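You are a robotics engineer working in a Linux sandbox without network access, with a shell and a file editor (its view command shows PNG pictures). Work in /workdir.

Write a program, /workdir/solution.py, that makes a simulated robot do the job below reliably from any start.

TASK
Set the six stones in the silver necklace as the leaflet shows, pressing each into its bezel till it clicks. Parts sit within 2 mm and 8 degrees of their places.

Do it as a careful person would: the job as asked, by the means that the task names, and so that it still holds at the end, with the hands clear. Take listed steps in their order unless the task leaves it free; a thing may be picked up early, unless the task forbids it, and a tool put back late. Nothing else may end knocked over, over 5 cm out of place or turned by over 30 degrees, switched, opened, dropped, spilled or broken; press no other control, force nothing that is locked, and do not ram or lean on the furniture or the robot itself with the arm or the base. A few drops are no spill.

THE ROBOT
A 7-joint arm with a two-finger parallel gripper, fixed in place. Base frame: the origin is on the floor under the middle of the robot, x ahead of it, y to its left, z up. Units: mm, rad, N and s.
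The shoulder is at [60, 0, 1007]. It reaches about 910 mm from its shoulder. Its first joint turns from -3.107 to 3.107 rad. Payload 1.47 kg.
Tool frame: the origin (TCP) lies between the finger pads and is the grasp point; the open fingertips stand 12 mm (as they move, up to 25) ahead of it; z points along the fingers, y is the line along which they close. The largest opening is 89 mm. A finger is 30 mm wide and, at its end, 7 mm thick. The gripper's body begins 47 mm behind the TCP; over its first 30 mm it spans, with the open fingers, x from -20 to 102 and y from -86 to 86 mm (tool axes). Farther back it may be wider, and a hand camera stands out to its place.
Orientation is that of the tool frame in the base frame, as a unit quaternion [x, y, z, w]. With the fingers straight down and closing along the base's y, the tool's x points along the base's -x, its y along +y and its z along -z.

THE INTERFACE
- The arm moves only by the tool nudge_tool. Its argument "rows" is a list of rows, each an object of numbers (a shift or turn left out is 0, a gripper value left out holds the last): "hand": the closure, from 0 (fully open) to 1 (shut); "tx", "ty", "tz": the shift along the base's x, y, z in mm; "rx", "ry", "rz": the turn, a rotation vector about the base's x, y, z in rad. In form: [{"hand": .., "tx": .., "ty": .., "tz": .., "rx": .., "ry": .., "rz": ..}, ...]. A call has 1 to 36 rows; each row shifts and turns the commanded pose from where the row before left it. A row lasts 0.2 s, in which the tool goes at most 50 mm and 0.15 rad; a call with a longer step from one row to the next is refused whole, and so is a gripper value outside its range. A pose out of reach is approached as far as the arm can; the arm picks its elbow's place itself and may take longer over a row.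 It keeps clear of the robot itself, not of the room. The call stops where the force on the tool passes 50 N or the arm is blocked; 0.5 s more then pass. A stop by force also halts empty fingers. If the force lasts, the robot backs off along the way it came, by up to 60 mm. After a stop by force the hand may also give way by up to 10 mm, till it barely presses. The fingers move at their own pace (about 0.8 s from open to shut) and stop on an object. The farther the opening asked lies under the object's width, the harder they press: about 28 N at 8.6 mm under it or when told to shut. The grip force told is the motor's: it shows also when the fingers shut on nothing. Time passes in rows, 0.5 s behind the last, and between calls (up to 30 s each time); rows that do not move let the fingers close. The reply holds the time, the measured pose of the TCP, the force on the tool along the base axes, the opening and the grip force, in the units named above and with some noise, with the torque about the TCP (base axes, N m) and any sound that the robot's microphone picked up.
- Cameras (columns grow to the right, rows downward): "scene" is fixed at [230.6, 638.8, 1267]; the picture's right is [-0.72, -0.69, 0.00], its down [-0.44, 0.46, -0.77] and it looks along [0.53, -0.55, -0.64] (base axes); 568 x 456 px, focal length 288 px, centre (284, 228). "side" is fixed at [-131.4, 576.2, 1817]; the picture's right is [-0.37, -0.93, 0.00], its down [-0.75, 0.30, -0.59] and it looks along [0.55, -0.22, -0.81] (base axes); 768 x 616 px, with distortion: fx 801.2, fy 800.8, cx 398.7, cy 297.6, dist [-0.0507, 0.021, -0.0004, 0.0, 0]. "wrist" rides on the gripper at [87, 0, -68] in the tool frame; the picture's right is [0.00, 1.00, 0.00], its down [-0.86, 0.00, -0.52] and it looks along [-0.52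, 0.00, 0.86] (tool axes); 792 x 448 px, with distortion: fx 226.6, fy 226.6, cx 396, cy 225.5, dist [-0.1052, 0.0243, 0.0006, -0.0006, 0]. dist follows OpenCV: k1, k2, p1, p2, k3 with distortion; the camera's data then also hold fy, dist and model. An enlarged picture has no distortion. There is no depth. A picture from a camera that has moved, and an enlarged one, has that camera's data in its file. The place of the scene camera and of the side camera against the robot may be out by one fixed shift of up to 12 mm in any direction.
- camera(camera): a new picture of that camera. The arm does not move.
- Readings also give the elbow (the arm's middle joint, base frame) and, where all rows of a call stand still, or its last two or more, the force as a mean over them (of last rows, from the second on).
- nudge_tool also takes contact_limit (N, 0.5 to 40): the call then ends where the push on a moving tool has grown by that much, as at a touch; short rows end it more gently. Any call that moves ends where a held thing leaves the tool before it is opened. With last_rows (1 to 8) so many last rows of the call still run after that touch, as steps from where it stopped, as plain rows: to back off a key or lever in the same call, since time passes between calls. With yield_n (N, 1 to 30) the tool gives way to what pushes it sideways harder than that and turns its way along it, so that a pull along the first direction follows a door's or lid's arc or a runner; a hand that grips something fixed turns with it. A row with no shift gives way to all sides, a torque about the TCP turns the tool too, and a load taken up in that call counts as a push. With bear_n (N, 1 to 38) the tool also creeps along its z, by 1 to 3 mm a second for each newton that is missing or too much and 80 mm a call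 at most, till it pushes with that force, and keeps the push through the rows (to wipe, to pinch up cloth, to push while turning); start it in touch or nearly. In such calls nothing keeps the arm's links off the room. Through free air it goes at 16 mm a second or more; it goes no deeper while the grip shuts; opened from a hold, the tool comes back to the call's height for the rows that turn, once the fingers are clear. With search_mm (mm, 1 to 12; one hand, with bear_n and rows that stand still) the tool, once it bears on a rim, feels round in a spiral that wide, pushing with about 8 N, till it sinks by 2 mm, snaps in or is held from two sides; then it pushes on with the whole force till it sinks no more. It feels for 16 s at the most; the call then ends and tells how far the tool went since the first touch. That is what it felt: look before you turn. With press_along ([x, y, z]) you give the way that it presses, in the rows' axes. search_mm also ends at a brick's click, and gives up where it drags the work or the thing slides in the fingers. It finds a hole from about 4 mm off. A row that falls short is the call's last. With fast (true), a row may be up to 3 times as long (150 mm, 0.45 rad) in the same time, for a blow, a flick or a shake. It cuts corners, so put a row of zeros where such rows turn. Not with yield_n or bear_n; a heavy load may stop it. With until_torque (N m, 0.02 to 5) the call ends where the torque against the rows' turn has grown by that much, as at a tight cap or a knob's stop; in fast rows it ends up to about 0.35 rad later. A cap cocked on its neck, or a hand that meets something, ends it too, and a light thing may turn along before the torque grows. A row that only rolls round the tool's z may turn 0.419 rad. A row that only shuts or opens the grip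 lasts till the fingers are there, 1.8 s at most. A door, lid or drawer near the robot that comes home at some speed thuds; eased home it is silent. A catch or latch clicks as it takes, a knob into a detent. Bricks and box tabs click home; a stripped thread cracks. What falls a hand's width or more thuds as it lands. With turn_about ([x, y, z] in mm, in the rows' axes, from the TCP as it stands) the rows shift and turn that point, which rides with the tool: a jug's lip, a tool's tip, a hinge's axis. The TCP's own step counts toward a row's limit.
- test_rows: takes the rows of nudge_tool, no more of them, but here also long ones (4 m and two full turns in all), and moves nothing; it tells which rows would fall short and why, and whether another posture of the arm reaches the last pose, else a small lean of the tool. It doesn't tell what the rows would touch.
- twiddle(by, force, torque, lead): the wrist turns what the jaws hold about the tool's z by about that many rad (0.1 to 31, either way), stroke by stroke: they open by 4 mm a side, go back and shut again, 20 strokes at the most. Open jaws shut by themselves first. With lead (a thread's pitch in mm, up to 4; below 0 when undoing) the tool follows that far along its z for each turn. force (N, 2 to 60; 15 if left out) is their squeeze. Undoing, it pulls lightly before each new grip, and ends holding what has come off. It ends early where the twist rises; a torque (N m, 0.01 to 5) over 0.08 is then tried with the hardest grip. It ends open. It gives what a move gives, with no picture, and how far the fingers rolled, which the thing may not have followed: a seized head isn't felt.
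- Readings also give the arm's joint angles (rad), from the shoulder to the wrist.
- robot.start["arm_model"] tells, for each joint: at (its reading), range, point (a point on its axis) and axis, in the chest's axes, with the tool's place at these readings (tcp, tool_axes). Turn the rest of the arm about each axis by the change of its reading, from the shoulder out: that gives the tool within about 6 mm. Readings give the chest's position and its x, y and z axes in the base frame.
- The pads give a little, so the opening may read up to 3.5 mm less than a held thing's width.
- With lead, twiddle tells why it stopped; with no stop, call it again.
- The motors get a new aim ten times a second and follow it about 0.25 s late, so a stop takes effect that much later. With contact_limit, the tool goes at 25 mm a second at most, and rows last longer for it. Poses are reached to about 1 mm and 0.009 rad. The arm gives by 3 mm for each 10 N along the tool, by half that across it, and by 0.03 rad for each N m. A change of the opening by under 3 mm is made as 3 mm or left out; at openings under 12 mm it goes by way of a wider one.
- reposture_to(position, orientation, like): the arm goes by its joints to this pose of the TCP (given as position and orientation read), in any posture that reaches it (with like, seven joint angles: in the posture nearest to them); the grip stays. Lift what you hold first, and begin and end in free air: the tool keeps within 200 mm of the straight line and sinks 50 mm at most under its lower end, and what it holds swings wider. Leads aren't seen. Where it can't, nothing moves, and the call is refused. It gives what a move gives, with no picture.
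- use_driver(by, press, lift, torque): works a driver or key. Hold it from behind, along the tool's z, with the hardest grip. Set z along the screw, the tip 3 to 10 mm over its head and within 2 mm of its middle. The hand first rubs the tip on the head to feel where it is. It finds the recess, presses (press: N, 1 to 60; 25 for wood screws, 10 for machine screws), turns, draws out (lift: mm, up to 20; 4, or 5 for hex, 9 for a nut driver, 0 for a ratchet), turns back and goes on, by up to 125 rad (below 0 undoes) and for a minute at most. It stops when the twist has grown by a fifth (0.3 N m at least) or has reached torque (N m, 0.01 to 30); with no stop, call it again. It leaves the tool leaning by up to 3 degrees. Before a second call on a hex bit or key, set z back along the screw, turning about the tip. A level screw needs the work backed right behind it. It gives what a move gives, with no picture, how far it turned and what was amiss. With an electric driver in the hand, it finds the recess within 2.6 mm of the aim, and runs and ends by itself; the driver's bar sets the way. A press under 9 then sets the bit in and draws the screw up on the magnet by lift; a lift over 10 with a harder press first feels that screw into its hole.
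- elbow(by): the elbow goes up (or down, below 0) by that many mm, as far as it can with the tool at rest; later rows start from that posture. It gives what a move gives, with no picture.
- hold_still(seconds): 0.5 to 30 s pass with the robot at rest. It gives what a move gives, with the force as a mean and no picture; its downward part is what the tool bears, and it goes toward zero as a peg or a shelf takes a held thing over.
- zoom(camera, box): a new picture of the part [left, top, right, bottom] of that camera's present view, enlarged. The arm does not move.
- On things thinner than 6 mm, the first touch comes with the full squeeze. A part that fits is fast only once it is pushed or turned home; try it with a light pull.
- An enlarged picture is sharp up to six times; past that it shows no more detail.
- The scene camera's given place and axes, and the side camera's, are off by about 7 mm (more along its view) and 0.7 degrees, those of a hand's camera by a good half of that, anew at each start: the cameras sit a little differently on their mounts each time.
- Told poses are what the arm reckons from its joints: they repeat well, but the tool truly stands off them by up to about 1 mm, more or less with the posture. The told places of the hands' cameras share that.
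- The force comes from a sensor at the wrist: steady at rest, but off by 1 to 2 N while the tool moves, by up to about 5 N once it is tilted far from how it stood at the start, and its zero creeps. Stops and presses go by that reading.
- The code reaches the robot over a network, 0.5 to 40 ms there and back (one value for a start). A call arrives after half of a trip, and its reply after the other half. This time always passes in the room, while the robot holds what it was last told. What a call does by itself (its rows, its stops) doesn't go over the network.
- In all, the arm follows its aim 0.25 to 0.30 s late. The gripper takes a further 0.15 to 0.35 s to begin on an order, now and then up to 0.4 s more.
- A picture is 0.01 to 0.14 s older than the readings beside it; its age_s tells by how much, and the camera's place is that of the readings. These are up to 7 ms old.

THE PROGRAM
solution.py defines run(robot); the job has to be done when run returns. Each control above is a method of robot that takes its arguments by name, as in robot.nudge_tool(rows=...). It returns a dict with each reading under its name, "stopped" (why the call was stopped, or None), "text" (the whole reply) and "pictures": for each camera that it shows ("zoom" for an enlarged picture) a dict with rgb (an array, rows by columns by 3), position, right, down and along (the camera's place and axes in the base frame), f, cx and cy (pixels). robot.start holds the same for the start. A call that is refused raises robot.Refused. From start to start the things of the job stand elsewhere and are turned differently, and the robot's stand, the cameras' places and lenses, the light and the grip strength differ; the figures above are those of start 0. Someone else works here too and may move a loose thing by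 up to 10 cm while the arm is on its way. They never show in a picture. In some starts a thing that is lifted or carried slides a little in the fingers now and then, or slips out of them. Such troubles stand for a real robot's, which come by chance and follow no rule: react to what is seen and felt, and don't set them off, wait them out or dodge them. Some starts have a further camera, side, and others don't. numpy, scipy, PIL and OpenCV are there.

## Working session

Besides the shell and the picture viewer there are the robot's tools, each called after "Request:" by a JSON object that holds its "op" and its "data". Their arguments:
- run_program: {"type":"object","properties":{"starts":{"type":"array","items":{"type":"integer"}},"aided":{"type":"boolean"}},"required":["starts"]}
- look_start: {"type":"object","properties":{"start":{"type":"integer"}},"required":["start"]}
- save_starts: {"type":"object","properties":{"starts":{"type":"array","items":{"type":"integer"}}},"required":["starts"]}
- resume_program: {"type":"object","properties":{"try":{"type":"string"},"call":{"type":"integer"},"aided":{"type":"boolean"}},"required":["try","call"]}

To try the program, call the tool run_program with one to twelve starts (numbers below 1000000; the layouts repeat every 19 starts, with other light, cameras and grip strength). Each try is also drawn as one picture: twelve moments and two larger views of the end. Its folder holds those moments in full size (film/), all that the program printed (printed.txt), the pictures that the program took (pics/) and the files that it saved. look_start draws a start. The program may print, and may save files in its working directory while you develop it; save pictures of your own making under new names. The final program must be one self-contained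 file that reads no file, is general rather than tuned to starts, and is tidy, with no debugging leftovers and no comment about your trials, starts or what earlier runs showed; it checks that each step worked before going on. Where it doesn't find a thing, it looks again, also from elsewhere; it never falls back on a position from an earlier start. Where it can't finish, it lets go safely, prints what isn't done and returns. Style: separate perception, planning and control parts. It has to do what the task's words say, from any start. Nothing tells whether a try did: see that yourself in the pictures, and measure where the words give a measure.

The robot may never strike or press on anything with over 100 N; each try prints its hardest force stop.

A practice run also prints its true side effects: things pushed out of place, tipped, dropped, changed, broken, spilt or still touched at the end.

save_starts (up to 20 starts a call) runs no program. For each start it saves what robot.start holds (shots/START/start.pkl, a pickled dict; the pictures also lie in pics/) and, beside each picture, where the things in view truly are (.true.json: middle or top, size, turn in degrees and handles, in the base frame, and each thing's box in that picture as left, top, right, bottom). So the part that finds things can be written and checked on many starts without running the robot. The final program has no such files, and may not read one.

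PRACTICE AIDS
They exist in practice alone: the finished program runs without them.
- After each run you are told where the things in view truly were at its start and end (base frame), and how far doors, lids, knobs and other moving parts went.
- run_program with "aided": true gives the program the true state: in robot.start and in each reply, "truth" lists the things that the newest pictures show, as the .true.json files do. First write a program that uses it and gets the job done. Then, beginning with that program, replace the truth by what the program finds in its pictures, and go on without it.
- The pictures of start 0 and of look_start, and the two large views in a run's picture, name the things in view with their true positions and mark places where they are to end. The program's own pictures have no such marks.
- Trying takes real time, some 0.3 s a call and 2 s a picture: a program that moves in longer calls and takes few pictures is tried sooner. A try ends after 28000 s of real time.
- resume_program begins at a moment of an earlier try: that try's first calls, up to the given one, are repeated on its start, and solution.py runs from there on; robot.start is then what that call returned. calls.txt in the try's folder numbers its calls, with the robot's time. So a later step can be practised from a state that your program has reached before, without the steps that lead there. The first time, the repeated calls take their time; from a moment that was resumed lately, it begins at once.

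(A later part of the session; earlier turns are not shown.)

```bash
cd /workdir && cat src/a_models.py src/b_percept.py
```

```text
"""Sets six stones into the bezels of a necklace, in the leaflet's order.

The file has five parts: the shapes of the things, perception, planning,
control, and the job that ties them together. Units are mm, rad, N and s.
"""
import itertools
from contextlib import suppress
from dataclasses import dataclass, field
from functools import cached_property

import cv2
import numpy as np
from scipy import ndimage
from scipy.optimize import least_squares
from scipy.spatial.transform import Rotation

UP = np.array([0.0, 0.0, 1.0])
DEG = np.pi / 180


def unit(v):
    return v / np.linalg.norm(v, axis=-1, keepdims=True)


def wrap(angle):
    return (angle + np.pi) % (2 * np.pi) - np.pi


def heading(v):
    return np.arctan2(v[1], v[0])


def level(angle):
    """The level unit vector with that heading."""
    return np.array([np.cos(angle), np.sin(angle), 0.0])


def turn(rotvec):
    return Rotation.from_rotvec(rotvec).as_matrix()


def rotvec_of(matrix):
    return Rotation.from_matrix(matrix).as_rotvec()


def angle_between(a, b):
    return np.arccos(np.clip(unit(a) @ unit(b), -1.0, 1.0))


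def at_height(xy, z):
    xy = np.asarray(xy, float)[..., :2]
    return np.concatenate([xy, np.full(xy.shape[:-1] + (1,), float(z))], -1)


def count_near(places, place, reach):
    return sum(np.linalg.norm((other - place)[:2]) < reach for other in places)


@dataclass
class Pose:
    """A frame: its origin and its axes (as columns) in the parent frame."""
    p: np.ndarray
    R: np.ndarray

    def apply(self, points):
        return points @ self.R.T + self.p

    def local(self, points):
        return (points - self.p) @ self.R

    def inverse(self):
        return Pose(-self.p @ self.R, self.R.T)

    def shifted(self, by):
        return Pose(self.p + by, self.R)

    def __matmul__(self, other):
        return Pose(self.apply(other.p), self.R @ other.R)


def flat_pose(x, y, z, yaw):
    return Pose(np.array([x, y, z], float), turn(UP * yaw))


# ======================================================================
# Shapes of the things
# ======================================================================

MAT_HALF = (87.0, 73.0)      # the maroon mat; its middle is the block's origin
MAT_CORNER = 14.5
MAT_HEIGHT = 22.0            # over the table
BLOCK_HALF = (95.0, 80.0)
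PLATE_TOP = 2.0              # this and the next two are heights over the mat
RIM_TOP = 6.0
LOOSE_BACK = 2.6             # the back of a stone that lies in its bezel, not yet pressed
CLICK_DEPTH = 1.2            # how far it sinks as it clicks
PAD_HALF = (57.5, 85.0)
PAD_FACE_HALF = (54.5, 82.0)
PAD_HEIGHT = 10.0
STONE_HEIGHT = 13.0
STONE_WALL = 8.0             # height of the straight wall under the dome


def rounded_rectangle(half, corner, count=24):
    """Points round a rectangle, and their outward normals."""
    a, b = half[0] - corner, half[1] - corner
    points, normals = [], []
    for t in np.linspace(-0.95, 0.95, count):
        for s in (1, -1):
            points += [(t * a, s * half[1]), (s * half[0], t * b)]
            normals += [(0, s), (s, 0)]
    return np.array(points), np.array(normals, float)


def collar(angle, side):
    """A point of the collar plate; side is 1 at its outer and -1 at its inner edge."""
    radius = 85.0 + side * (17.87 - 12.6 * angle ** 2 + 2.3 * angle ** 4)
    return np.stack([radius * np.sin(angle), 69.15 - radius * np.cos(angle)], -1)


def plate_edge():
    """Points on the edge of the silver plate, and their outward normals."""
    points, normals = [], []
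    angles = np.linspace(-0.97, 0.97, 56)
    for side in (1, -1):
        use = angles[(np.abs(np.abs(angles) - 0.83) > 0.09) & ((np.abs(angles) > 0.06) | (side < 0))]
        along = unit(collar(use + 1e-3, side) - collar(use, side))
        points.append(collar(use, side))
        normals.append(side * along[:, ::-1] * [1, -1])
    for end in (1.002, -1.002):
        points.append(collar(np.full(5, end), np.linspace(-0.8, 0.8, 5)))
        normals.append(np.tile(np.sign(end) * np.array([np.cos(end), np.sin(end)]), (5, 1)))
    return np.vstack(points), np.vstack(normals)


@dataclass(eq=False)
class Cut:
    """A kind of stone. Its frame is at the middle of its box, z through the dome."""
    name: str
    outline: np.ndarray      # the flat back, anticlockwise
    colour: tuple            # log(R/G), log(B/G) against the table's colour
    grip_angles: tuple       # directions across which its walls are parallel
    symmetry: int            # look-alike turns about z; 0 for a round stone

    @cached_property
    def vertices(self):
        dome, rise = np.linspace(0, 0.5 * np.pi, 6, endpoint=False), STONE_HEIGHT - STONE_WALL
        rings = [(1.0, 0.0)] + [(np.cos(t) ** 1.15, STONE_WALL + rise * np.sin(t) ** 1.15) for t in dome]
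        points = [at_height(self.outline * scale, z) for scale, z in rings] + [[UP * STONE_HEIGHT]]
        return np.vstack(points) - UP * STONE_HEIGHT / 2

    @cached_property
    def radius(self):
        return np.linalg.norm(self.outline, axis=1).max()

    def width(self, angle):
        return np.ptp(self.outline @ level(angle)[:2])


def make_cuts():
    t = np.linspace(0, 2 * np.pi, 32, endpoint=False)
    c, s = np.cos(t), np.sin(t)
    ring = np.stack([c, s], 1)
    cushion = ring * 11.0 / ((np.abs(c + s) ** 5 + np.abs(c - s) ** 5)[:, None] / 2) ** 0.2
    drop = np.stack([c * (1 - 0.33 * s), s], 1)
    drop *= np.array([10.0, 13.5]) / drop.max(0)
    return (Cut("blue oval", ring * [16.0, 11.5], (0.10, 0.80), (90 * DEG,), 2),
            Cut("red teardrop", drop, (1.15, 0.0), (0.0,), 1),
            Cut("green square", cushion, (-0.55, -0.27), (45 * DEG, 135 * DEG), 4),
            Cut("yellow round", ring * 8.0, (0.45, -0.90), tuple(np.arange(0, 180, 15) * DEG), 0))


OVAL, TEARDROP, SQUARE, ROUND = CUTS = make_cuts()


@dataclass(eq=False)
class Bezel:
    name: str
    cut: Cut
    place: tuple             # in the block's frame

    def seat(self, block):
        """Where the stone's frame is when it lies in the bezel, before it is pressed."""
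        return block @ flat_pose(*self.place, LOOSE_BACK + STONE_HEIGHT / 2, 0.0)


# In the order of the leaflet's steps.
BEZELS = (Bezel("middle", OVAL, (0.0, -15.9)),
          Bezel("pendant", TEARDROP, (0.0, -53.3)),
          Bezel("inner left", SQUARE, (-37.1, -7.3)),
          Bezel("inner right", SQUARE, (37.1, -7.3)),
          Bezel("outer left", ROUND, (-62.55, 11.4)),
          Bezel("outer right", ROUND, (62.55, 11.4)))


@dataclass(eq=False)
class Stone:
    cut: Cut
    pose: Pose
    misfit: float = 0.0      # how badly its outline matched the pictures
    doubtful: bool = False   # whether another way of lying matched nearly as well

    @property
    def tilt(self):
        return angle_between(self.pose.R[:, 2], UP)

    @property
    def points(self):
        return self.pose.apply(self.cut.vertices)

    def lies_in(self, bezel, block):
        """Whether it is down in that bezel, dome up. The rim hides too much to tell its tilt closely."""
        off = self.pose.p - bezel.seat(block).p
        return self.cut is bezel.cut and np.linalg.norm(off[:2]) < 2.5 and abs(off[2]) < 2.5 and self.tilt < 60 * DEG


# ---- Solid things, for keeping clear of them --------------------------

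FAR = 30.0                   # distances are not told apart beyond this


class Grid:
    """A square of cells on a level plane."""

    def __init__(self, middle, half, cell):
        self.cell, self.corner = cell, np.asarray(middle[:2], float) - half
        steps = np.arange(0, 2 * half, cell)
        self.xy = self.corner + np.stack(np.meshgrid(steps, steps), -1)

    def fill(self, polygon):
        """The mask of the cells inside a polygon."""
        corners = np.rint((np.asarray(polygon)[:, :2] - self.corner) / self.cell * 16).astype(np.int32)
        return cv2.fillPoly(np.zeros(self.xy.shape[:2], np.uint8), [corners], 1, shift=4) > 0

    def outside(self, mask):
        """Each cell's distance from the mask's edge; below 0 within the mask."""
        away, within = (np.minimum(cv2.distanceTransform(m.astype(np.uint8), cv2.DIST_L2, cv2.DIST_MASK_PRECISE), 1e4)
                        for m in (~mask, mask))
        return np.where(mask, 0.5 - within, away - 0.5) * self.cell

    def read(self, values, points):
        at = (points[..., 1::-1] - self.corner[::-1]) / self.cell
        return ndimage.map_coordinates(values, at.reshape(-1, 2).T, order=1, mode="nearest").reshape(at.shape[:-1])


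@dataclass
class Slab:
    """An upright prism: a level shape, as the distances from its edge in a frame on its top face."""
    top: Pose
    grid: Grid
    distances: np.ndarray

    @classmethod
    def of(cls, top, outline, grow=0.0, cell=0.5):
        grid = Grid((0, 0), np.abs(outline).max() + grow + FAR, cell)
        return cls(top, grid, grid.outside(grid.fill(outline)) - grow + cell / 2)

    def aside(self, points):
        return self.grid.read(self.distances, self.top.local(points))

    def distance(self, points):
        aside, above = self.aside(points), points[..., 2] - self.top.p[2]
        return np.hypot(np.maximum(aside, 0), np.maximum(above, 0)) + np.minimum(np.maximum(aside, above), 0)


@dataclass
class Ground:
    """The table with things on it, each made of slabs."""
    table_z: float
    slabs: list

    def plus(self, slabs):
        return Ground(self.table_z, self.slabs + slabs)

    def distance(self, points, far=FAR):
        """How far the points are from anything solid; below 0 inside."""
        found = np.minimum(points[..., 2] - self.table_z, far)
        for slab in self.slabs:
            low = points[..., 2] < slab.top.p[2] + far
            found[low] = np.minimum(found[low], slab.distance(points[low]))
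        return found

    def height(self, xy, margin=0.0):
        """The top of what stands at these places, or within a margin of them."""
        points = at_height(xy, 0)
        return np.max([np.full(points.shape[:-1], self.table_z)]
                      + [np.where(s.aside(points) < margin, s.top.p[2], self.table_z) for s in self.slabs], 0)


def rectangle(half):
    return np.array([(1, 1), (-1, 1), (-1, -1), (1, -1)]) * np.asarray(half)


def block_slabs(block, filled):
    """The block with its plate, the rims of the bezels, and the stones in the filled ones."""
    angles = np.linspace(-1.0, 1.0, 40)
    slabs = [Slab.of(block, rectangle(BLOCK_HALF)),
             Slab.of(block.shifted(UP * PLATE_TOP), np.vstack([collar(angles, 1), collar(angles[::-1], -1)]))]
    for bezel in BEZELS:
        seat = block @ flat_pose(*bezel.place, 0.0, 0.0)
        rim = Slab.of(seat.shifted(UP * RIM_TOP), bezel.cut.outline, 1.35, cell=0.25)
        slabs.append(Slab(rim.top, rim.grid, np.abs(rim.distances) - 0.85))
        if bezel in filled:
            back = LOOSE_BACK - CLICK_DEPTH
            slabs += [Slab.of(seat.shifted(UP * (back + height)), bezel.cut.outline * scale)
                      for height, scale in ((STONE_WALL + 1.5, 1.0), (STONE_HEIGHT, 0.8))]
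    return slabs


# ======================================================================
# Perception
# ======================================================================

class View:
    """A picture with its camera. `mount` corrects the camera's told place."""

    def __init__(self, picture, mount=None):
        self.rgb = np.asarray(picture["rgb"])
        u, _, vt = np.linalg.svd(np.column_stack([picture[k] for k in ("right", "down", "along")]))
        self.told = Pose(np.array(picture["position"], float), u @ vt)
        self.focal = np.array([picture["f"], picture.get("fy", picture["f"])], float)
        self.centre = np.array([picture["cx"], picture["cy"]], float)
        self.dist = np.array(picture.get("dist", np.zeros(5)), float)
        self.remount(np.zeros(6) if mount is None else mount)

    def remount(self, mount):
        self.pose = self.told @ Pose(mount[:3], turn(mount[3:]))

    def project(self, points):
        v = self.pose.local(points)
        depth = np.where(v[..., 2] > 1.0, v[..., 2], np.nan)
        x, y = v[..., 0] / depth, v[..., 1] / depth
        k1, k2, p1, p2, k3 = self.dist
        r2 = x * x + y * y
        k = 1 + r2 * (k1 + r2 * (k2 + r2 * k3))
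        bent = np.stack([x * k + 2 * p1 * x * y + p2 * (r2 + 2 * x * x),
                         y * k + p1 * (r2 + 2 * y * y) + 2 * p2 * x * y], -1)
        return np.nan_to_num(self.centre + self.focal * bent, nan=-1e4)

    def on_plane(self, pixels, z):
        """Where the rays of these pixels meet the level plane at height z."""
        bent = ((pixels - self.centre) / self.focal).reshape(-1, 1, 2)
        xy = cv2.undistortPointsIter(bent, np.eye(3), self.dist, None, None, (cv2.TERM_CRITERIA_COUNT, 30, 0))
        rays = at_height(xy[:, 0], 1.0) @ self.pose.R.T
        return self.pose.p + rays * ((z - self.pose.p[2]) / np.minimum(rays[:, 2:], -1e-3))

    def sample(self, image, points, outside=np.nan):
        """The values of an image of this view at points in the room."""
        uv = np.clip(self.project(points), -1e4, 1e4).astype(np.float32)
        flat = uv.reshape(-1, uv.shape[-2], 2)
        values = cv2.remap(image, flat, None, cv2.INTER_LINEAR, borderValue=(outside,) * 4)
        return values.reshape(uv.shape[:-1] + image.shape[2:])

    @cached_property
    def smooth(self):
        return cv2.GaussianBlur(self.rgb.astype(np.float32), (0, 0), 0.7)

    @cached_property
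    def light(self):
        return self.smooth[..., 1] / max(np.median(self.smooth[..., 1]), 20.0)

    @cached_property
    def chroma(self):
        return chroma_of(self.smooth)


def chroma_of(rgb):
    """log(R/G) and log(B/G): the colour with the brightness taken out."""
    log = np.log(rgb + 4.0)
    return log[..., ::2] - log[..., 1:2]


def table_colour(views):
    """The chroma of the green table top, which all other colours are held against."""
    chroma = np.vstack([v.chroma[::3, ::3][v.light[::3, ::3] > 0.4] for v in views])
    green = chroma[(chroma.sum(1) < -0.24) & (np.abs(chroma[:, 0] - chroma[:, 1]) < 0.5)]
    return np.median(green, 0) if len(green) > 200 else np.array([-0.17, -0.25])


def disc(radius):
    return cv2.getStructuringElement(cv2.MORPH_ELLIPSE, (2 * radius + 1,) * 2)


def contours_of(mask):
    return list(cv2.findContours(mask, cv2.RETR_EXTERNAL, cv2.CHAIN_APPROX_NONE)[0])


def table_mask(view, tint):
    """The pixels that show the table top; dark things that mirror its green are left out."""
    off = view.chroma - tint
    greener = -off.sum(-1) / 2
    warmer = (off[..., 0] - off[..., 1]) / 2
    mask = (greener > 0.42 * tint.sum() / 2) & (greener < 0.16) & (np.abs(warmer) < 0.13)
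    around = cv2.morphologyEx(view.light, cv2.MORPH_CLOSE, disc(14))
    mask &= (view.light > 0.25) & (view.smooth[..., 0] < 245) & (view.light > 0.62 * np.minimum(around, 1.2))
    return cv2.morphologyEx(mask.astype(np.uint8), cv2.MORPH_OPEN, disc(3)) > 0


def likeness(chroma, tint, cut):
    """About 1 where the colour is the stone's, and 0 or less on the table, pad and fingers."""
    colour = np.array(cut.colour)
    off = chroma - tint
    along = off @ colour / (colour @ colour)
    aside = np.abs(off @ (colour[::-1] * [1, -1])) / (colour @ colour)
    return (along - 0.8 * aside).astype(np.float32)


# ---- The block and the pad -------------------------------------------

def block_guesses(view):
    """Rough poses of the block in one view, the likeliest first."""
    angles = np.linspace(-0.9, 0.9, 25)
    silver = np.vstack([collar(angles, 0.0), [(0, -48), (0, -53), (0, -58)]])
    bare = np.vstack([collar(angles[4:-4], -2.4), collar(angles[2:9], 2.2), collar(angles[-9:-2], 2.2)])
    redness = view.chroma[..., 0] - table_colour([view])[0]
    guesses = []
    for limit, bridge in itertools.product((0.22, 0.3, 0.38, 0.46, 0.56), (3, 9, 17)):
        red = ((redness > limit) & (view.light < 1.1)).astype(np.uint8)
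        joined = cv2.morphologyEx(red, cv2.MORPH_CLOSE, np.ones((bridge, bridge)))
        for contour in contours_of(joined):
            if cv2.contourArea(contour) < 250:
                continue
            below = view.pose.p[2] - 100.0
            flat = view.on_plane(contour[:, 0].astype(float), below)[:, :2].astype(np.float32)
            middle, (w, h), degrees = cv2.minAreaRect(flat)
            if min(w, h) < 1 or abs(max(w, h) / min(w, h) - MAT_HALF[0] / MAT_HALF[1]) > 0.15:
                continue
            scale = np.sqrt(4 * MAT_HALF[0] * MAT_HALF[1] / (w * h))
            centre = view.pose.p + scale * (at_height(middle, below) - view.pose.p)
            filled = cv2.contourArea(cv2.convexHull(flat)) / (w * h)
            for yaw in degrees * DEG + (w < h) * np.pi / 2 + np.array([0, np.pi]):
                pose = flat_pose(*centre, yaw)
                shares = [view.sample(red.astype(np.float32), pose.apply(at_height(xy, 0)), 0.5).mean()
                          for xy in (bare, silver)]
                guesses.append((filled * (shares[0] - shares[1]), pose))
    return [pose for score, pose in sorted(guesses, key=lambda g: -g[0]) if score > 0.55]


def falling_edges(view, image, points, normals, reach, least):
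    """Looks along each normal for the steepest fall of an image.

    Gives the indices of the points that have one, the pixel where it is, and the edge's normal there.
    """
    steps = np.linspace(-reach, reach, 61)
    step = steps[1] - steps[0]
    lines = points[:, None] + normals[:, None] * steps[:, None]
    fall = -ndimage.gaussian_filter1d(view.sample(image, lines), max(0.25, reach / 16) / step, order=1) / step
    seen = np.isfinite(fall).all(1)
    fall = np.nan_to_num(fall)
    best = fall.argmax(1)
    found = np.nonzero(seen & (fall.max(1) > least) & (best > 0) & (best < len(steps) - 1))[0]
    if not len(found):
        return found, np.zeros((0, 2)), np.zeros((0, 2))
    along = view.project(points[found] + np.cross(UP, normals[found])) - view.project(points[found])
    return found, view.project(lines[found, best[found]]), unit(along[:, ::-1] * [1, -1])


def fit_outlines(views, outlines, pose, reaches, mount=None, height_known=True):
    """Fits a level thing's x, y and yaw to the edges in the views.

    An outline is (points, normals, image of a view, least fall). A mount, if given, is fitted too.
    Gives the pose, the mount and the share of edges that fit.
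    """
    state = np.r_[pose.p, heading(pose.R[:, 0]), np.zeros(6) if mount is None else mount]
    free = [0, 1, 3] + ([] if height_known else [2]) + ([] if mount is None else list(range(4, 10)))
    start, spread = np.r_[state[:4], np.zeros(6)], np.array([1e3, 1e3, 1e3, 1e3, 3, 3, 5, 0.01, 0.01, 0.01])

    def place(values):
        state[free] = values
        for view in views if mount is not None else ():
            view.remount(state[4:])
        return flat_pose(*state[:4])

    def errors(values):
        at = place(values)
        pixels = [((view.project(at.apply(points)) - uv) * normal).sum(1) for view, points, uv, normal in matches]
        return np.concatenate(pixels + [(state - start) / spread])

    for reach in reaches:
        pose, matches = place(state[free]), []
        for view in views:
            for points, normals, image, least in outlines:
                found, uv, normal = falling_edges(view, image(view), pose.apply(points), normals @ pose.R.T,
                                                  reach, least)
                matches.append((view, points[found], uv, normal))
        fit = least_squares(errors, state[free], loss="cauchy", f_scale=max(0.4, reach / 5), x_scale="jac",
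                            max_nfev=25)
        pose = place(fit.x)
    share = (np.abs(fit.fun[:-len(state)]) < 1.0).sum() / (len(views) * sum(len(o[0]) for o in outlines))
    return pose, state[4:], share


def block_outlines():
    mat, plate = rounded_rectangle(MAT_HALF, MAT_CORNER), plate_edge()
    return [(at_height(mat[0], 0), at_height(mat[1], 0), lambda v: v.chroma[..., 0].copy(), 0.04),
            (at_height(plate[0], PLATE_TOP), at_height(plate[1], 0), lambda v: v.light, 0.1)]


def calibrate(views, block, height_known):
    """The block's pose and the hand camera's true mount, from views with the hand turned many ways."""
    mat, plate = block_outlines()
    block, mount, _ = fit_outlines(views, [mat], block, (14, 9, 5), np.zeros(6), height_known)
    return fit_outlines(views, [mat, plate], block, (4, 3, 1.5, 1.5), mount, height_known)


def fit_block(views, block, reaches=(5, 2, 1.2)):
    pose, _, share = fit_outlines(views, block_outlines(), block, reaches)
    return pose, share


def track_block(views, block):
    """The block's pose after it may have been moved, or None where the views do not show it."""
    best = fit_block(views, block)
    if best[1] < 0.3:
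        for view in views:
            for guess in block_guesses(view)[:1]:
                place = view.on_plane(view.project(guess.p[None]), block.p[2])[0]
                best = max(best, fit_block(views, Pose(place, guess.R), (9, 5, 2, 1.2)), key=lambda b: b[1])
    return best[0] if best[1] > 0.2 else None


def find_pad(views, tint, table_z, around):
    """The pose of the white pad's face, or None."""
    grid, z = Grid(around, 450, 2.0), table_z + PAD_HEIGHT
    pale = []
    for view in views:
        table = table_mask(view, tint)
        bright = view.light > 1.15 * np.median(view.light[table]) if table.any() else False
        white = (np.linalg.norm(view.chroma - tint - [0.24, 0.16], axis=-1) < 0.2) | (view.smooth.min(-1) > 215)
        pale.append((bright & white & ~table).astype(np.float32))
    layers = np.array([view.sample(image, at_height(grid.xy, z)) for view, image in zip(views, pale)])
    agreed = np.nansum(layers, 0) > 0.5 * np.maximum(np.isfinite(layers).sum(0), 2)
    agreed = cv2.morphologyEx(agreed.astype(np.uint8), cv2.MORPH_OPEN, np.ones((3, 3)))
    points, normals = rounded_rectangle(PAD_FACE_HALF, 3.0)
    outline = [(at_height(points, 0), at_height(normals, 0), lambda v: v.light, 0.15)]
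    best = (0.2, None)
    joined = cv2.morphologyEx(agreed, cv2.MORPH_CLOSE, disc(9))
    for contour in contours_of(agreed) + contours_of(joined):
        middle, (w, h), degrees = cv2.minAreaRect((grid.corner + contour[:, 0] * grid.cell).astype(np.float32))
        if np.abs(np.sort([w, h]) - 2 * np.array(PAD_FACE_HALF)).max() < 30:
            guess = flat_pose(*middle, z, degrees * DEG + (w > h) * np.pi / 2)
            pose, _, share = fit_outlines(views, outline, guess, (14, 6, 2.5))
            best = max(best, (share, pose), key=lambda b: b[0])
    return best[1]
```

```bash
cd /workdir && cat src/c_stones.py src/d_survey.py src/e_bench.py
```

```text
# ---- The stones -------------------------------------------------------

class Silhouette:
    """The outline of a stone in one view, in mm on a plane that faces the camera."""
    HALF, CELL, COUNT = 27.0, 0.2, 64

    def __init__(self, view, tint, cut, near, ground):
        self.eye = view.pose.p
        self.range = np.linalg.norm(near - self.eye)
        sight = (near - self.eye) / self.range
        right = unit(np.cross(view.pose.R[:, 1], sight))
        self.axes = np.column_stack([right, np.cross(sight, right), sight])
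        steps = np.arange(-self.HALF, self.HALF, self.CELL)
        plane = near + at_height(np.stack(np.meshgrid(steps, steps), -1), 0) @ self.axes.T
        self.patch = view.sample(view.smooth, plane, 0.0)
        pad_z, rays = ground.table_z + PAD_HEIGHT, plane - self.eye
        behind = self.eye + rays * (pad_z - self.eye[2]) / rays[..., 2:]
        on_pad = np.abs(ground.height(behind, -6.0) - pad_z) < 1.0
        self.points = self.trace(self.segment(likeness(chroma_of(self.patch), tint, cut), on_pad, cut), cut)

    def segment(self, score, on_pad, cut):
        """The mask of what has the stone's colour. Against the pad even its pale, mirroring faces show."""
        def border(image):
            return np.concatenate([image[0], image[-1], image[:, 0], image[:, -1]])

        score = cv2.GaussianBlur(score, (0, 0), 1.0)
        mask = score > np.clip(np.percentile(border(score), 80) + 0.2, 0.33, 0.7)
        if on_pad.mean() > 0.1:
            mask |= on_pad & (score > np.percentile(score[on_pad], 40) + 0.22)
        if cut is ROUND:     # overexposure takes the colour out of a yellow stone, and turns the pad yellow
            red, green, blue = np.moveaxis(self.patch, -1, 0)
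            palest = np.min(border(blue)[border(red) > 238], initial=300.0) - 25
            mask = np.where(on_pad, mask & (blue < 170), mask | (red > 247) & (blue < green - 12) & (blue < palest))
        mask &= self.patch.max(-1) > 0
        return cv2.morphologyEx(mask.astype(np.uint8), cv2.MORPH_OPEN, np.ones((3, 3)))

    def trace(self, mask, cut):
        """Evenly spaced points round the patch of the mask that is nearest to the middle, or None."""
        middle = (self.HALF / self.CELL,) * 2
        contours = [c for c in contours_of(mask) if cv2.contourArea(c) * self.CELL ** 2 > 30]
        if not contours:
            return None
        contour = max(contours, key=lambda c: cv2.pointPolygonTest(c, middle, True))
        hull = cv2.convexHull(contour)
        if cv2.contourArea(hull) * self.CELL ** 2 < 1.1 * np.pi * cut.radius * (cut.radius + 2.0):
            contour = hull
        loop = np.vstack([contour[:, 0], contour[:1, 0]]) * self.CELL - self.HALF
        run = np.r_[0, np.cumsum(np.linalg.norm(np.diff(loop, axis=0), axis=1))]
        at = np.linspace(0, run[-1], self.COUNT, endpoint=False)
        return np.stack([np.interp(at, run, loop[:, 0]), np.interp(at, run, loop[:, 1])], 1)

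    def gaps(self, cut, origins, axes, directions):
        """How far each outline point lies outside the stone, for many poses at once.

        Also gives the slope of that against a shift and a turn of the stone, and how far the point is to
        be trusted: a stone's lower parts are dark and mirror the table, so there the outline falls short.
        """
        arms = np.einsum("hij,vj->hvi", axes, cut.vertices)
        seen = (arms + (origins - self.eye)[:, None]) @ self.axes
        angles = np.linspace(0, 2 * np.pi, directions, endpoint=False)
        normals = np.stack([np.cos(angles), np.sin(angles)])
        reach = (seen[..., :2] * (self.range / seen[..., 2:])).astype(np.float32) @ normals.astype(np.float32)
        outermost = reach.argmax(1)
        beyond = self.points @ normals - np.take_along_axis(reach, outermost[:, None], 1)
        facing, gap = beyond.argmax(2), beyond.max(2)
        outward = (normals.T @ self.axes[:, :2].T)[facing]
        arm = np.take_along_axis(arms, np.take_along_axis(outermost, facing, 1)[..., None], 1)
        trust = np.where(gap > 0, 1.5, np.interp(outward[..., 2], (-0.25, 0.0), (0.1, 1.0)))
        return gap, -np.concatenate([outward, np.cross(arm, outward)], -1), trust


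def gaps_to_ground(ground, cut, origins, axes):
    """How far a stone in these poses floats over the ground, and the slope of that."""
    arms = np.einsum("hij,vj->hvi", axes, cut.vertices)
    distance = ground.distance(arms + origins[:, None], far=8.0)
    near = np.exp(-(distance - distance.min(1, keepdims=True)) / 0.15)
    arm = np.einsum("hv,hvi->hi", near / near.sum(1, keepdims=True), arms)
    probes = ground.distance((origins + arm)[:, None] + 0.5 * np.vstack([np.eye(3), -np.eye(3)]))
    outward = probes[:, :3] - probes[:, 3:]
    return distance.min(1), np.concatenate([outward, np.cross(arm, outward)], -1)


def settle(cut, silhouettes, origins, axes, scales, ground=None, firmness=1.0, directions=96):
    """Moves each trial pose of a stone till it fits the silhouettes. Gives the poses and their misfits.

    With a ground the stone is drawn to rest on it; without, it keeps its height and tilt. Each view may
    show the stone a little displaced, since the camera's place is not known exactly.
    """
    def measure():
        parts = [s.gaps(cut, origins + offsets[:, i], axes, directions) for i, s in enumerate(silhouettes)]
        gap, slope, trust = (np.concatenate([part[i] for part in parts], 1) for i in range(3))
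        slope = np.concatenate([slope] + [slope[..., :3] * (view == i)[:, None] for i in range(count)], -1)
        afloat, lift = np.zeros(len(axes)), np.zeros((len(axes), len(hold)))
        if ground is not None:
            afloat, lift[:, :6] = (firmness * part for part in gaps_to_ground(ground, cut, origins, axes))
        return gap, slope, trust, afloat, lift

    count = len(silhouettes)
    view, offsets = np.repeat(np.arange(count), Silhouette.COUNT), np.zeros((len(axes), count, 3))
    hold = np.r_[(0.5, 0.5, 0.5, 12, 12, 12) if ground else (0.5, 0.5, 1e6, 1e8, 1e8, 12), np.full(3 * count, 2.0)]
    for scale in scales:
        gap, slope, trust, afloat, lift = measure()
        weighted = np.swapaxes(slope * (trust / (1 + (gap / scale) ** 2))[..., None], 1, 2)
        normal = weighted @ slope + 40 * lift[:, :, None] * lift[:, None] + np.diag(hold)
        pull = (weighted @ gap[..., None])[..., 0] + 40 * lift * afloat[:, None]
        pull[:, 6:] += hold[6:] * offsets.reshape(len(axes), -1)
        step = -np.linalg.solve(normal, pull[..., None])[..., 0]
        origins, axes = origins + step[:, :3], turn(step[:, 3:6]) @ axes
        offsets += step[:, 6:].reshape(offsets.shape)
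    gap, _, trust, afloat, _ = measure()
    strain = 0.08 * afloat ** 2 + 0.02 * (offsets ** 2).sum(2).mean(1)
    return origins, axes, (trust * gap ** 2 / (gap ** 2 + 0.6 ** 2)).mean(1) + strain


def trial_axes(cut):
    """Orientations that between them come near any way in which a stone can lie."""
    spins = {0: [0], 4: [0, 45], 2: [0, 60, 120], 1: range(0, 360, 60)}[cut.symmetry]
    leans = [(0, 0), (180, 0)] + [(tilt, way + tilt) for tilt in (45, 90, 135) for way in range(0, 360, 60)]
    return np.array([turn(level(way * DEG) * tilt * DEG) @ turn(UP * spin * DEG)
                     for tilt, way in leans for spin in spins])


def silhouettes_of(views, tint, cut, near, ground):
    return [s for s in (Silhouette(v, tint, cut, near, ground) for v in views) if s.points is not None]


def fit_stone(views, tint, cut, near, ground):
    """The stone near that place, however it lies; or None.

    On the block, with its rims and its chain, the views are trusted more than the ground's shape.
    """
    silhouettes = silhouettes_of(views, tint, cut, near, ground)
    if len(silhouettes) < 2:
        return None
    under = ground.height(near)
    firmness = 0.2 if under > ground.table_z + PAD_HEIGHT + 5 else 1.0
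    axes = trial_axes(cut)
    origins, axes, misfit = settle(cut, silhouettes, np.tile(near, (len(axes), 1)), axes,
                                   (6, 4, 3, 2, 1.5, 1, 1, 0.7, 0.7), ground, firmness, directions=40)
    keep = np.argsort(misfit)[:20]
    origins, axes, misfit = settle(cut, silhouettes, origins[keep], axes[keep],
                                   (0.7, 0.5, 0.5) + (0.35,) * 9, ground, firmness)
    best = misfit.argmin()
    unlike = axes[:, :, 2] @ axes[best, :, 2] < np.cos(35 * DEG)
    stone = Stone(cut, Pose(origins[best], axes[best]), misfit[best], (misfit[unlike] < 1.2 * misfit[best]).any())
    if firmness == 1.0 and stone.tilt < 15 * DEG and ground.height(stone.points, -1.0).max() < under + 0.5:
        flat = flat_pose(*stone.pose.p[:2], under + STONE_HEIGHT / 2, heading(stone.pose.R[:, 0]))
        origins, axes, _ = settle(cut, silhouettes, flat.p[None], flat.R[None], (1, 0.7, 0.5) + (0.35,) * 6)
        stone.pose = Pose(origins[0], axes[0])
    return stone


def stone_is_there(view, tint, stone, ground):
    """Whether a view shows the stone where it was measured. Glare may hide a part of it."""
    return any(np.percentile(s.gaps(stone.cut, stone.pose.p[None], stone.pose.R[None], 96)[0], 90) < 2.8
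               for s in silhouettes_of([view], tint, stone.cut, stone.pose.p, ground))


# ---- The whole table --------------------------------------------------

@dataclass(eq=False)
class Sighting:
    """A patch of a stone's colour and size."""
    cut: Cut
    place: np.ndarray
    score: float


def spot_stones(views, tint, ground, around, radius):
    """Places that look like a stone in most of the views that show them, the likeliest first."""
    grid = Grid(around, radius + 30, 2.0)
    points = at_height(grid.xy, 0) + UP * (ground.height(grid.xy)[..., None] + STONE_WALL)
    chromas = [view.sample(view.chroma, points) for view in views]
    washed_out = [view.sample(view.smooth, points, 0.0).min(-1) > 170 for view in views]
    sightings = []
    for cut in CUTS:
        reach = np.arange(-18, 19) * grid.cell
        radii = np.hypot(*np.meshgrid(reach, reach))
        core, ring = radii < 0.62 * cut.radius, np.abs(radii - cut.radius - 13) < 4
        scores = []
        for view, chroma, pale in zip(views, chromas, washed_out):
            like = np.nan_to_num(likeness(chroma, tint, cut)).clip(0, 0.8)
            _, patches, sizes, _ = cv2.connectedComponentsWithStats((like > 0.62).astype(np.uint8))
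            large = (sizes[:, cv2.CC_STAT_AREA] * grid.cell ** 2 > 2600)[patches] & (patches > 0)
            inner, outer = cv2.filter2D(like, -1, core / core.sum()), cv2.filter2D(like * ~pale, -1, ring / ring.sum())
            steep = unit(view.pose.p - points)[..., 2] > 0.55
            scores.append(np.where(np.isfinite(chroma[..., 0]) & steep, (inner - 1.3 * outer) * ~large, -9.0))
        scores = np.sort(scores, 0)[::-1]
        shown = (scores > -9).sum(0)
        kept = np.arange(len(views))[:, None, None] < np.maximum(np.ceil(0.75 * shown), min(len(views), 2))
        score = (scores.clip(0) * kept).sum(0) / kept.sum(0)
        peaks = (score > 0.33) & (score == cv2.dilate(score, (radii < 14).astype(np.uint8)))
        peaks &= np.linalg.norm(grid.xy - around[:2], axis=-1) < radius
        sightings += [Sighting(cut, place, value) for place, value in zip(points[peaks], score[peaks])]
    return sorted(sightings, key=lambda s: -s.score)


class Clutter:
    """What else stands on the table, found by where the views do not show its green top.

    Slim things, like the bottles, are carved down to their outline by the rays that pass them. Wide
    ones, like the tray and the leaflet, are taken to rise from their foot as steeply as an easel.
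    """
    SLIM_HEIGHTS = (0, 7, 14, 22, 32, 44, 56, 68, 80, 92)
    WIDE_HEIGHTS = (35, 60, 92, 130, 170, 220, 280, 350)
    STEEPEST = 2.8

    def __init__(self, grid, passed, ground):
        self.grid, self.passed, self.table_z = grid, passed, ground.table_z
        self.known = ground.height(grid.xy) > self.table_z
        shaded = [slab.aside(at_height(grid.xy, 0)) < 0.7 * (slab.top.p[2] - self.table_z) for slab in ground.slabs]
        self.floor = self.largest(np.any(shaded + [passed[0]], 0))
        self.table = self.hull(self.floor)
        gap = self.hull(self.table | (np.linalg.norm(grid.xy, axis=-1) < 330)) & ~self.table
        self.gap = grid.outside(grid.outside(gap) < -10) < 22
        self.wide = ~(self.floor | self.gap) & (grid.outside(grid.outside(~(self.floor | self.gap)) < -32) < 48)

    @classmethod
    def rays(cls, grid, views, tint, table_z):
        """For each height, the cells through which some view sees the table."""
        masks = [table_mask(view, tint).astype(np.float32) for view in views]
        return np.array([np.any([view.sample(mask, at_height(grid.xy, table_z + height), 0.0) > 0.8
                                 for view, mask in zip(views, masks)], 0) for height in cls.SLIM_HEIGHTS])

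    def largest(self, mask):
        labels, _ = ndimage.label(self.grid.outside(mask) < -4)
        return mask & (self.grid.outside(labels == 1 + np.bincount(labels.ravel())[1:].argmax()) < 12)

    def hull(self, mask):
        return self.grid.fill(cv2.convexHull(self.grid.xy[mask].astype(np.float32))[:, 0])

    def slabs(self, without=None):
        """The clutter as slabs, leaving out a stone that is about to be taken."""
        grid = self.grid
        lifted = np.zeros_like(self.known)
        if without is not None:
            footprint = cv2.convexHull(without.points[:, :2].astype(np.float32))[:, 0]
            lifted = grid.outside(grid.fill(footprint)) < 3.5
        slim = ~(self.floor | self.gap | self.wide | lifted)
        foot = (grid.outside(grid.outside(slim) < -2.5) < 6) & ~(lifted | self.known)
        waist = grid.outside(grid.outside(foot & ~self.passed[3] & ~self.passed[4]) < -2.5) < 7
        layers = [(12.0, ~self.table), (1e3, ~(self.table | self.gap))]
        layers += [(top, (foot if top < 25 else waist) & ~passed)
                   for top, passed in zip(self.SLIM_HEIGHTS[1:], self.passed)]
        depth = -grid.outside(self.wide & ~lifted)
        layers += [(top, depth * self.STEEPEST > max(low - self.WIDE_HEIGHTS[0] / 2, 0))
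                   for low, top in zip((0,) + self.WIDE_HEIGHTS, self.WIDE_HEIGHTS)]
        return [Slab(flat_pose(0, 0, self.table_z + top, 0), grid, grid.outside(mask)) for top, mask in layers]


class Bench:
    """What is known of the table and the things on it."""

    def __init__(self, block, views):
        self.block, self.pad, self.filled, self.sightings = block, None, [], []
        self.tint = table_colour(views)
        self.grid, self.clutter = Grid(block.p, 560, 2.0), None

    @property
    def table_z(self):
        return self.block.p[2] - MAT_HEIGHT

    @property
    def middle(self):
        """The middle of the part of the table where the work is done."""
        return at_height(self.block.p if self.pad is None else (self.block.p + self.pad.p) / 2, self.table_z)

    @property
    def ground(self):
        pad = [] if self.pad is None else [Slab.of(Pose(at_height(self.pad.p, self.table_z + PAD_HEIGHT), self.pad.R),
                                                   rectangle(PAD_HALF))]
        return Ground(self.table_z, pad + block_slabs(self.block, self.filled))

    def update(self, views, around, radius):
        """Takes in new views. Within the radius they replace what was known."""
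        block = track_block(views, self.block)
        if block is not None and np.abs(self.block.apply(np.eye(3) * 80) - block.apply(np.eye(3) * 80)).max() > 1.5:
            self.block = block
        self.pad = find_pad(views, self.tint, self.table_z, self.middle) or self.pad
        ground = self.ground
        passed = Clutter.rays(self.grid, views, self.tint, self.table_z)
        if self.clutter is not None:
            passed |= self.clutter.passed & (np.linalg.norm(self.grid.xy - around[:2], axis=-1) > radius)
        self.clutter = Clutter(self.grid, passed, ground)
        kept = [s for s in self.sightings if np.linalg.norm((s.place - around)[:2]) > radius]
        fresh = spot_stones(views, self.tint, ground, around, radius)
        self.sightings = [s for s in kept + fresh if self.is_loose(s.place)]

    def is_loose(self, place):
        """Whether a loose stone can be there: on the open table, and not in a bezel that is done."""
        off_table, off_wide = (self.grid.read(self.grid.outside(mask), place)
                               for mask in (self.clutter.table, self.clutter.wide))
        return (off_table < 0 and off_wide > -14
                and all(np.linalg.norm((b.seat(self.block).p - place)[:2]) > b.cut.radius + 2 for b in self.filled))

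    def bezel_under(self, stone):
        return next((bezel for bezel in BEZELS if bezel not in self.filled and stone.lies_in(bezel, self.block)), None)

    def expect(self, cut, place):
        """Notes that a stone has probably come to lie at a place."""
        self.sightings.append(Sighting(cut, at_height(place, self.ground.height(place) + STONE_WALL), 1.0))

    def forget(self, place):
        self.sightings = [s for s in self.sightings if np.linalg.norm((s.place - place)[:2]) > 11]

    def obstacles(self, without=None):
        """The slabs of things that must not be touched, and of low ones, like other stones."""
        slabs, ground = self.clutter.slabs(without), self.ground
        tall, small = ([s for s in slabs if (s.top.p[2] > self.table_z + 25) == high] for high in (True, False))
        for sighting in self.sightings:
            if without is None or np.linalg.norm((sighting.place - without.pose.p)[:2]) > 11:
                top = flat_pose(*sighting.place[:2], ground.height(sighting.place) + STONE_HEIGHT + 2, 0.0)
                small.append(Slab.of(top, ROUND.outline / ROUND.radius * sighting.cut.radius, cell=1.0))
        return tall, small
```

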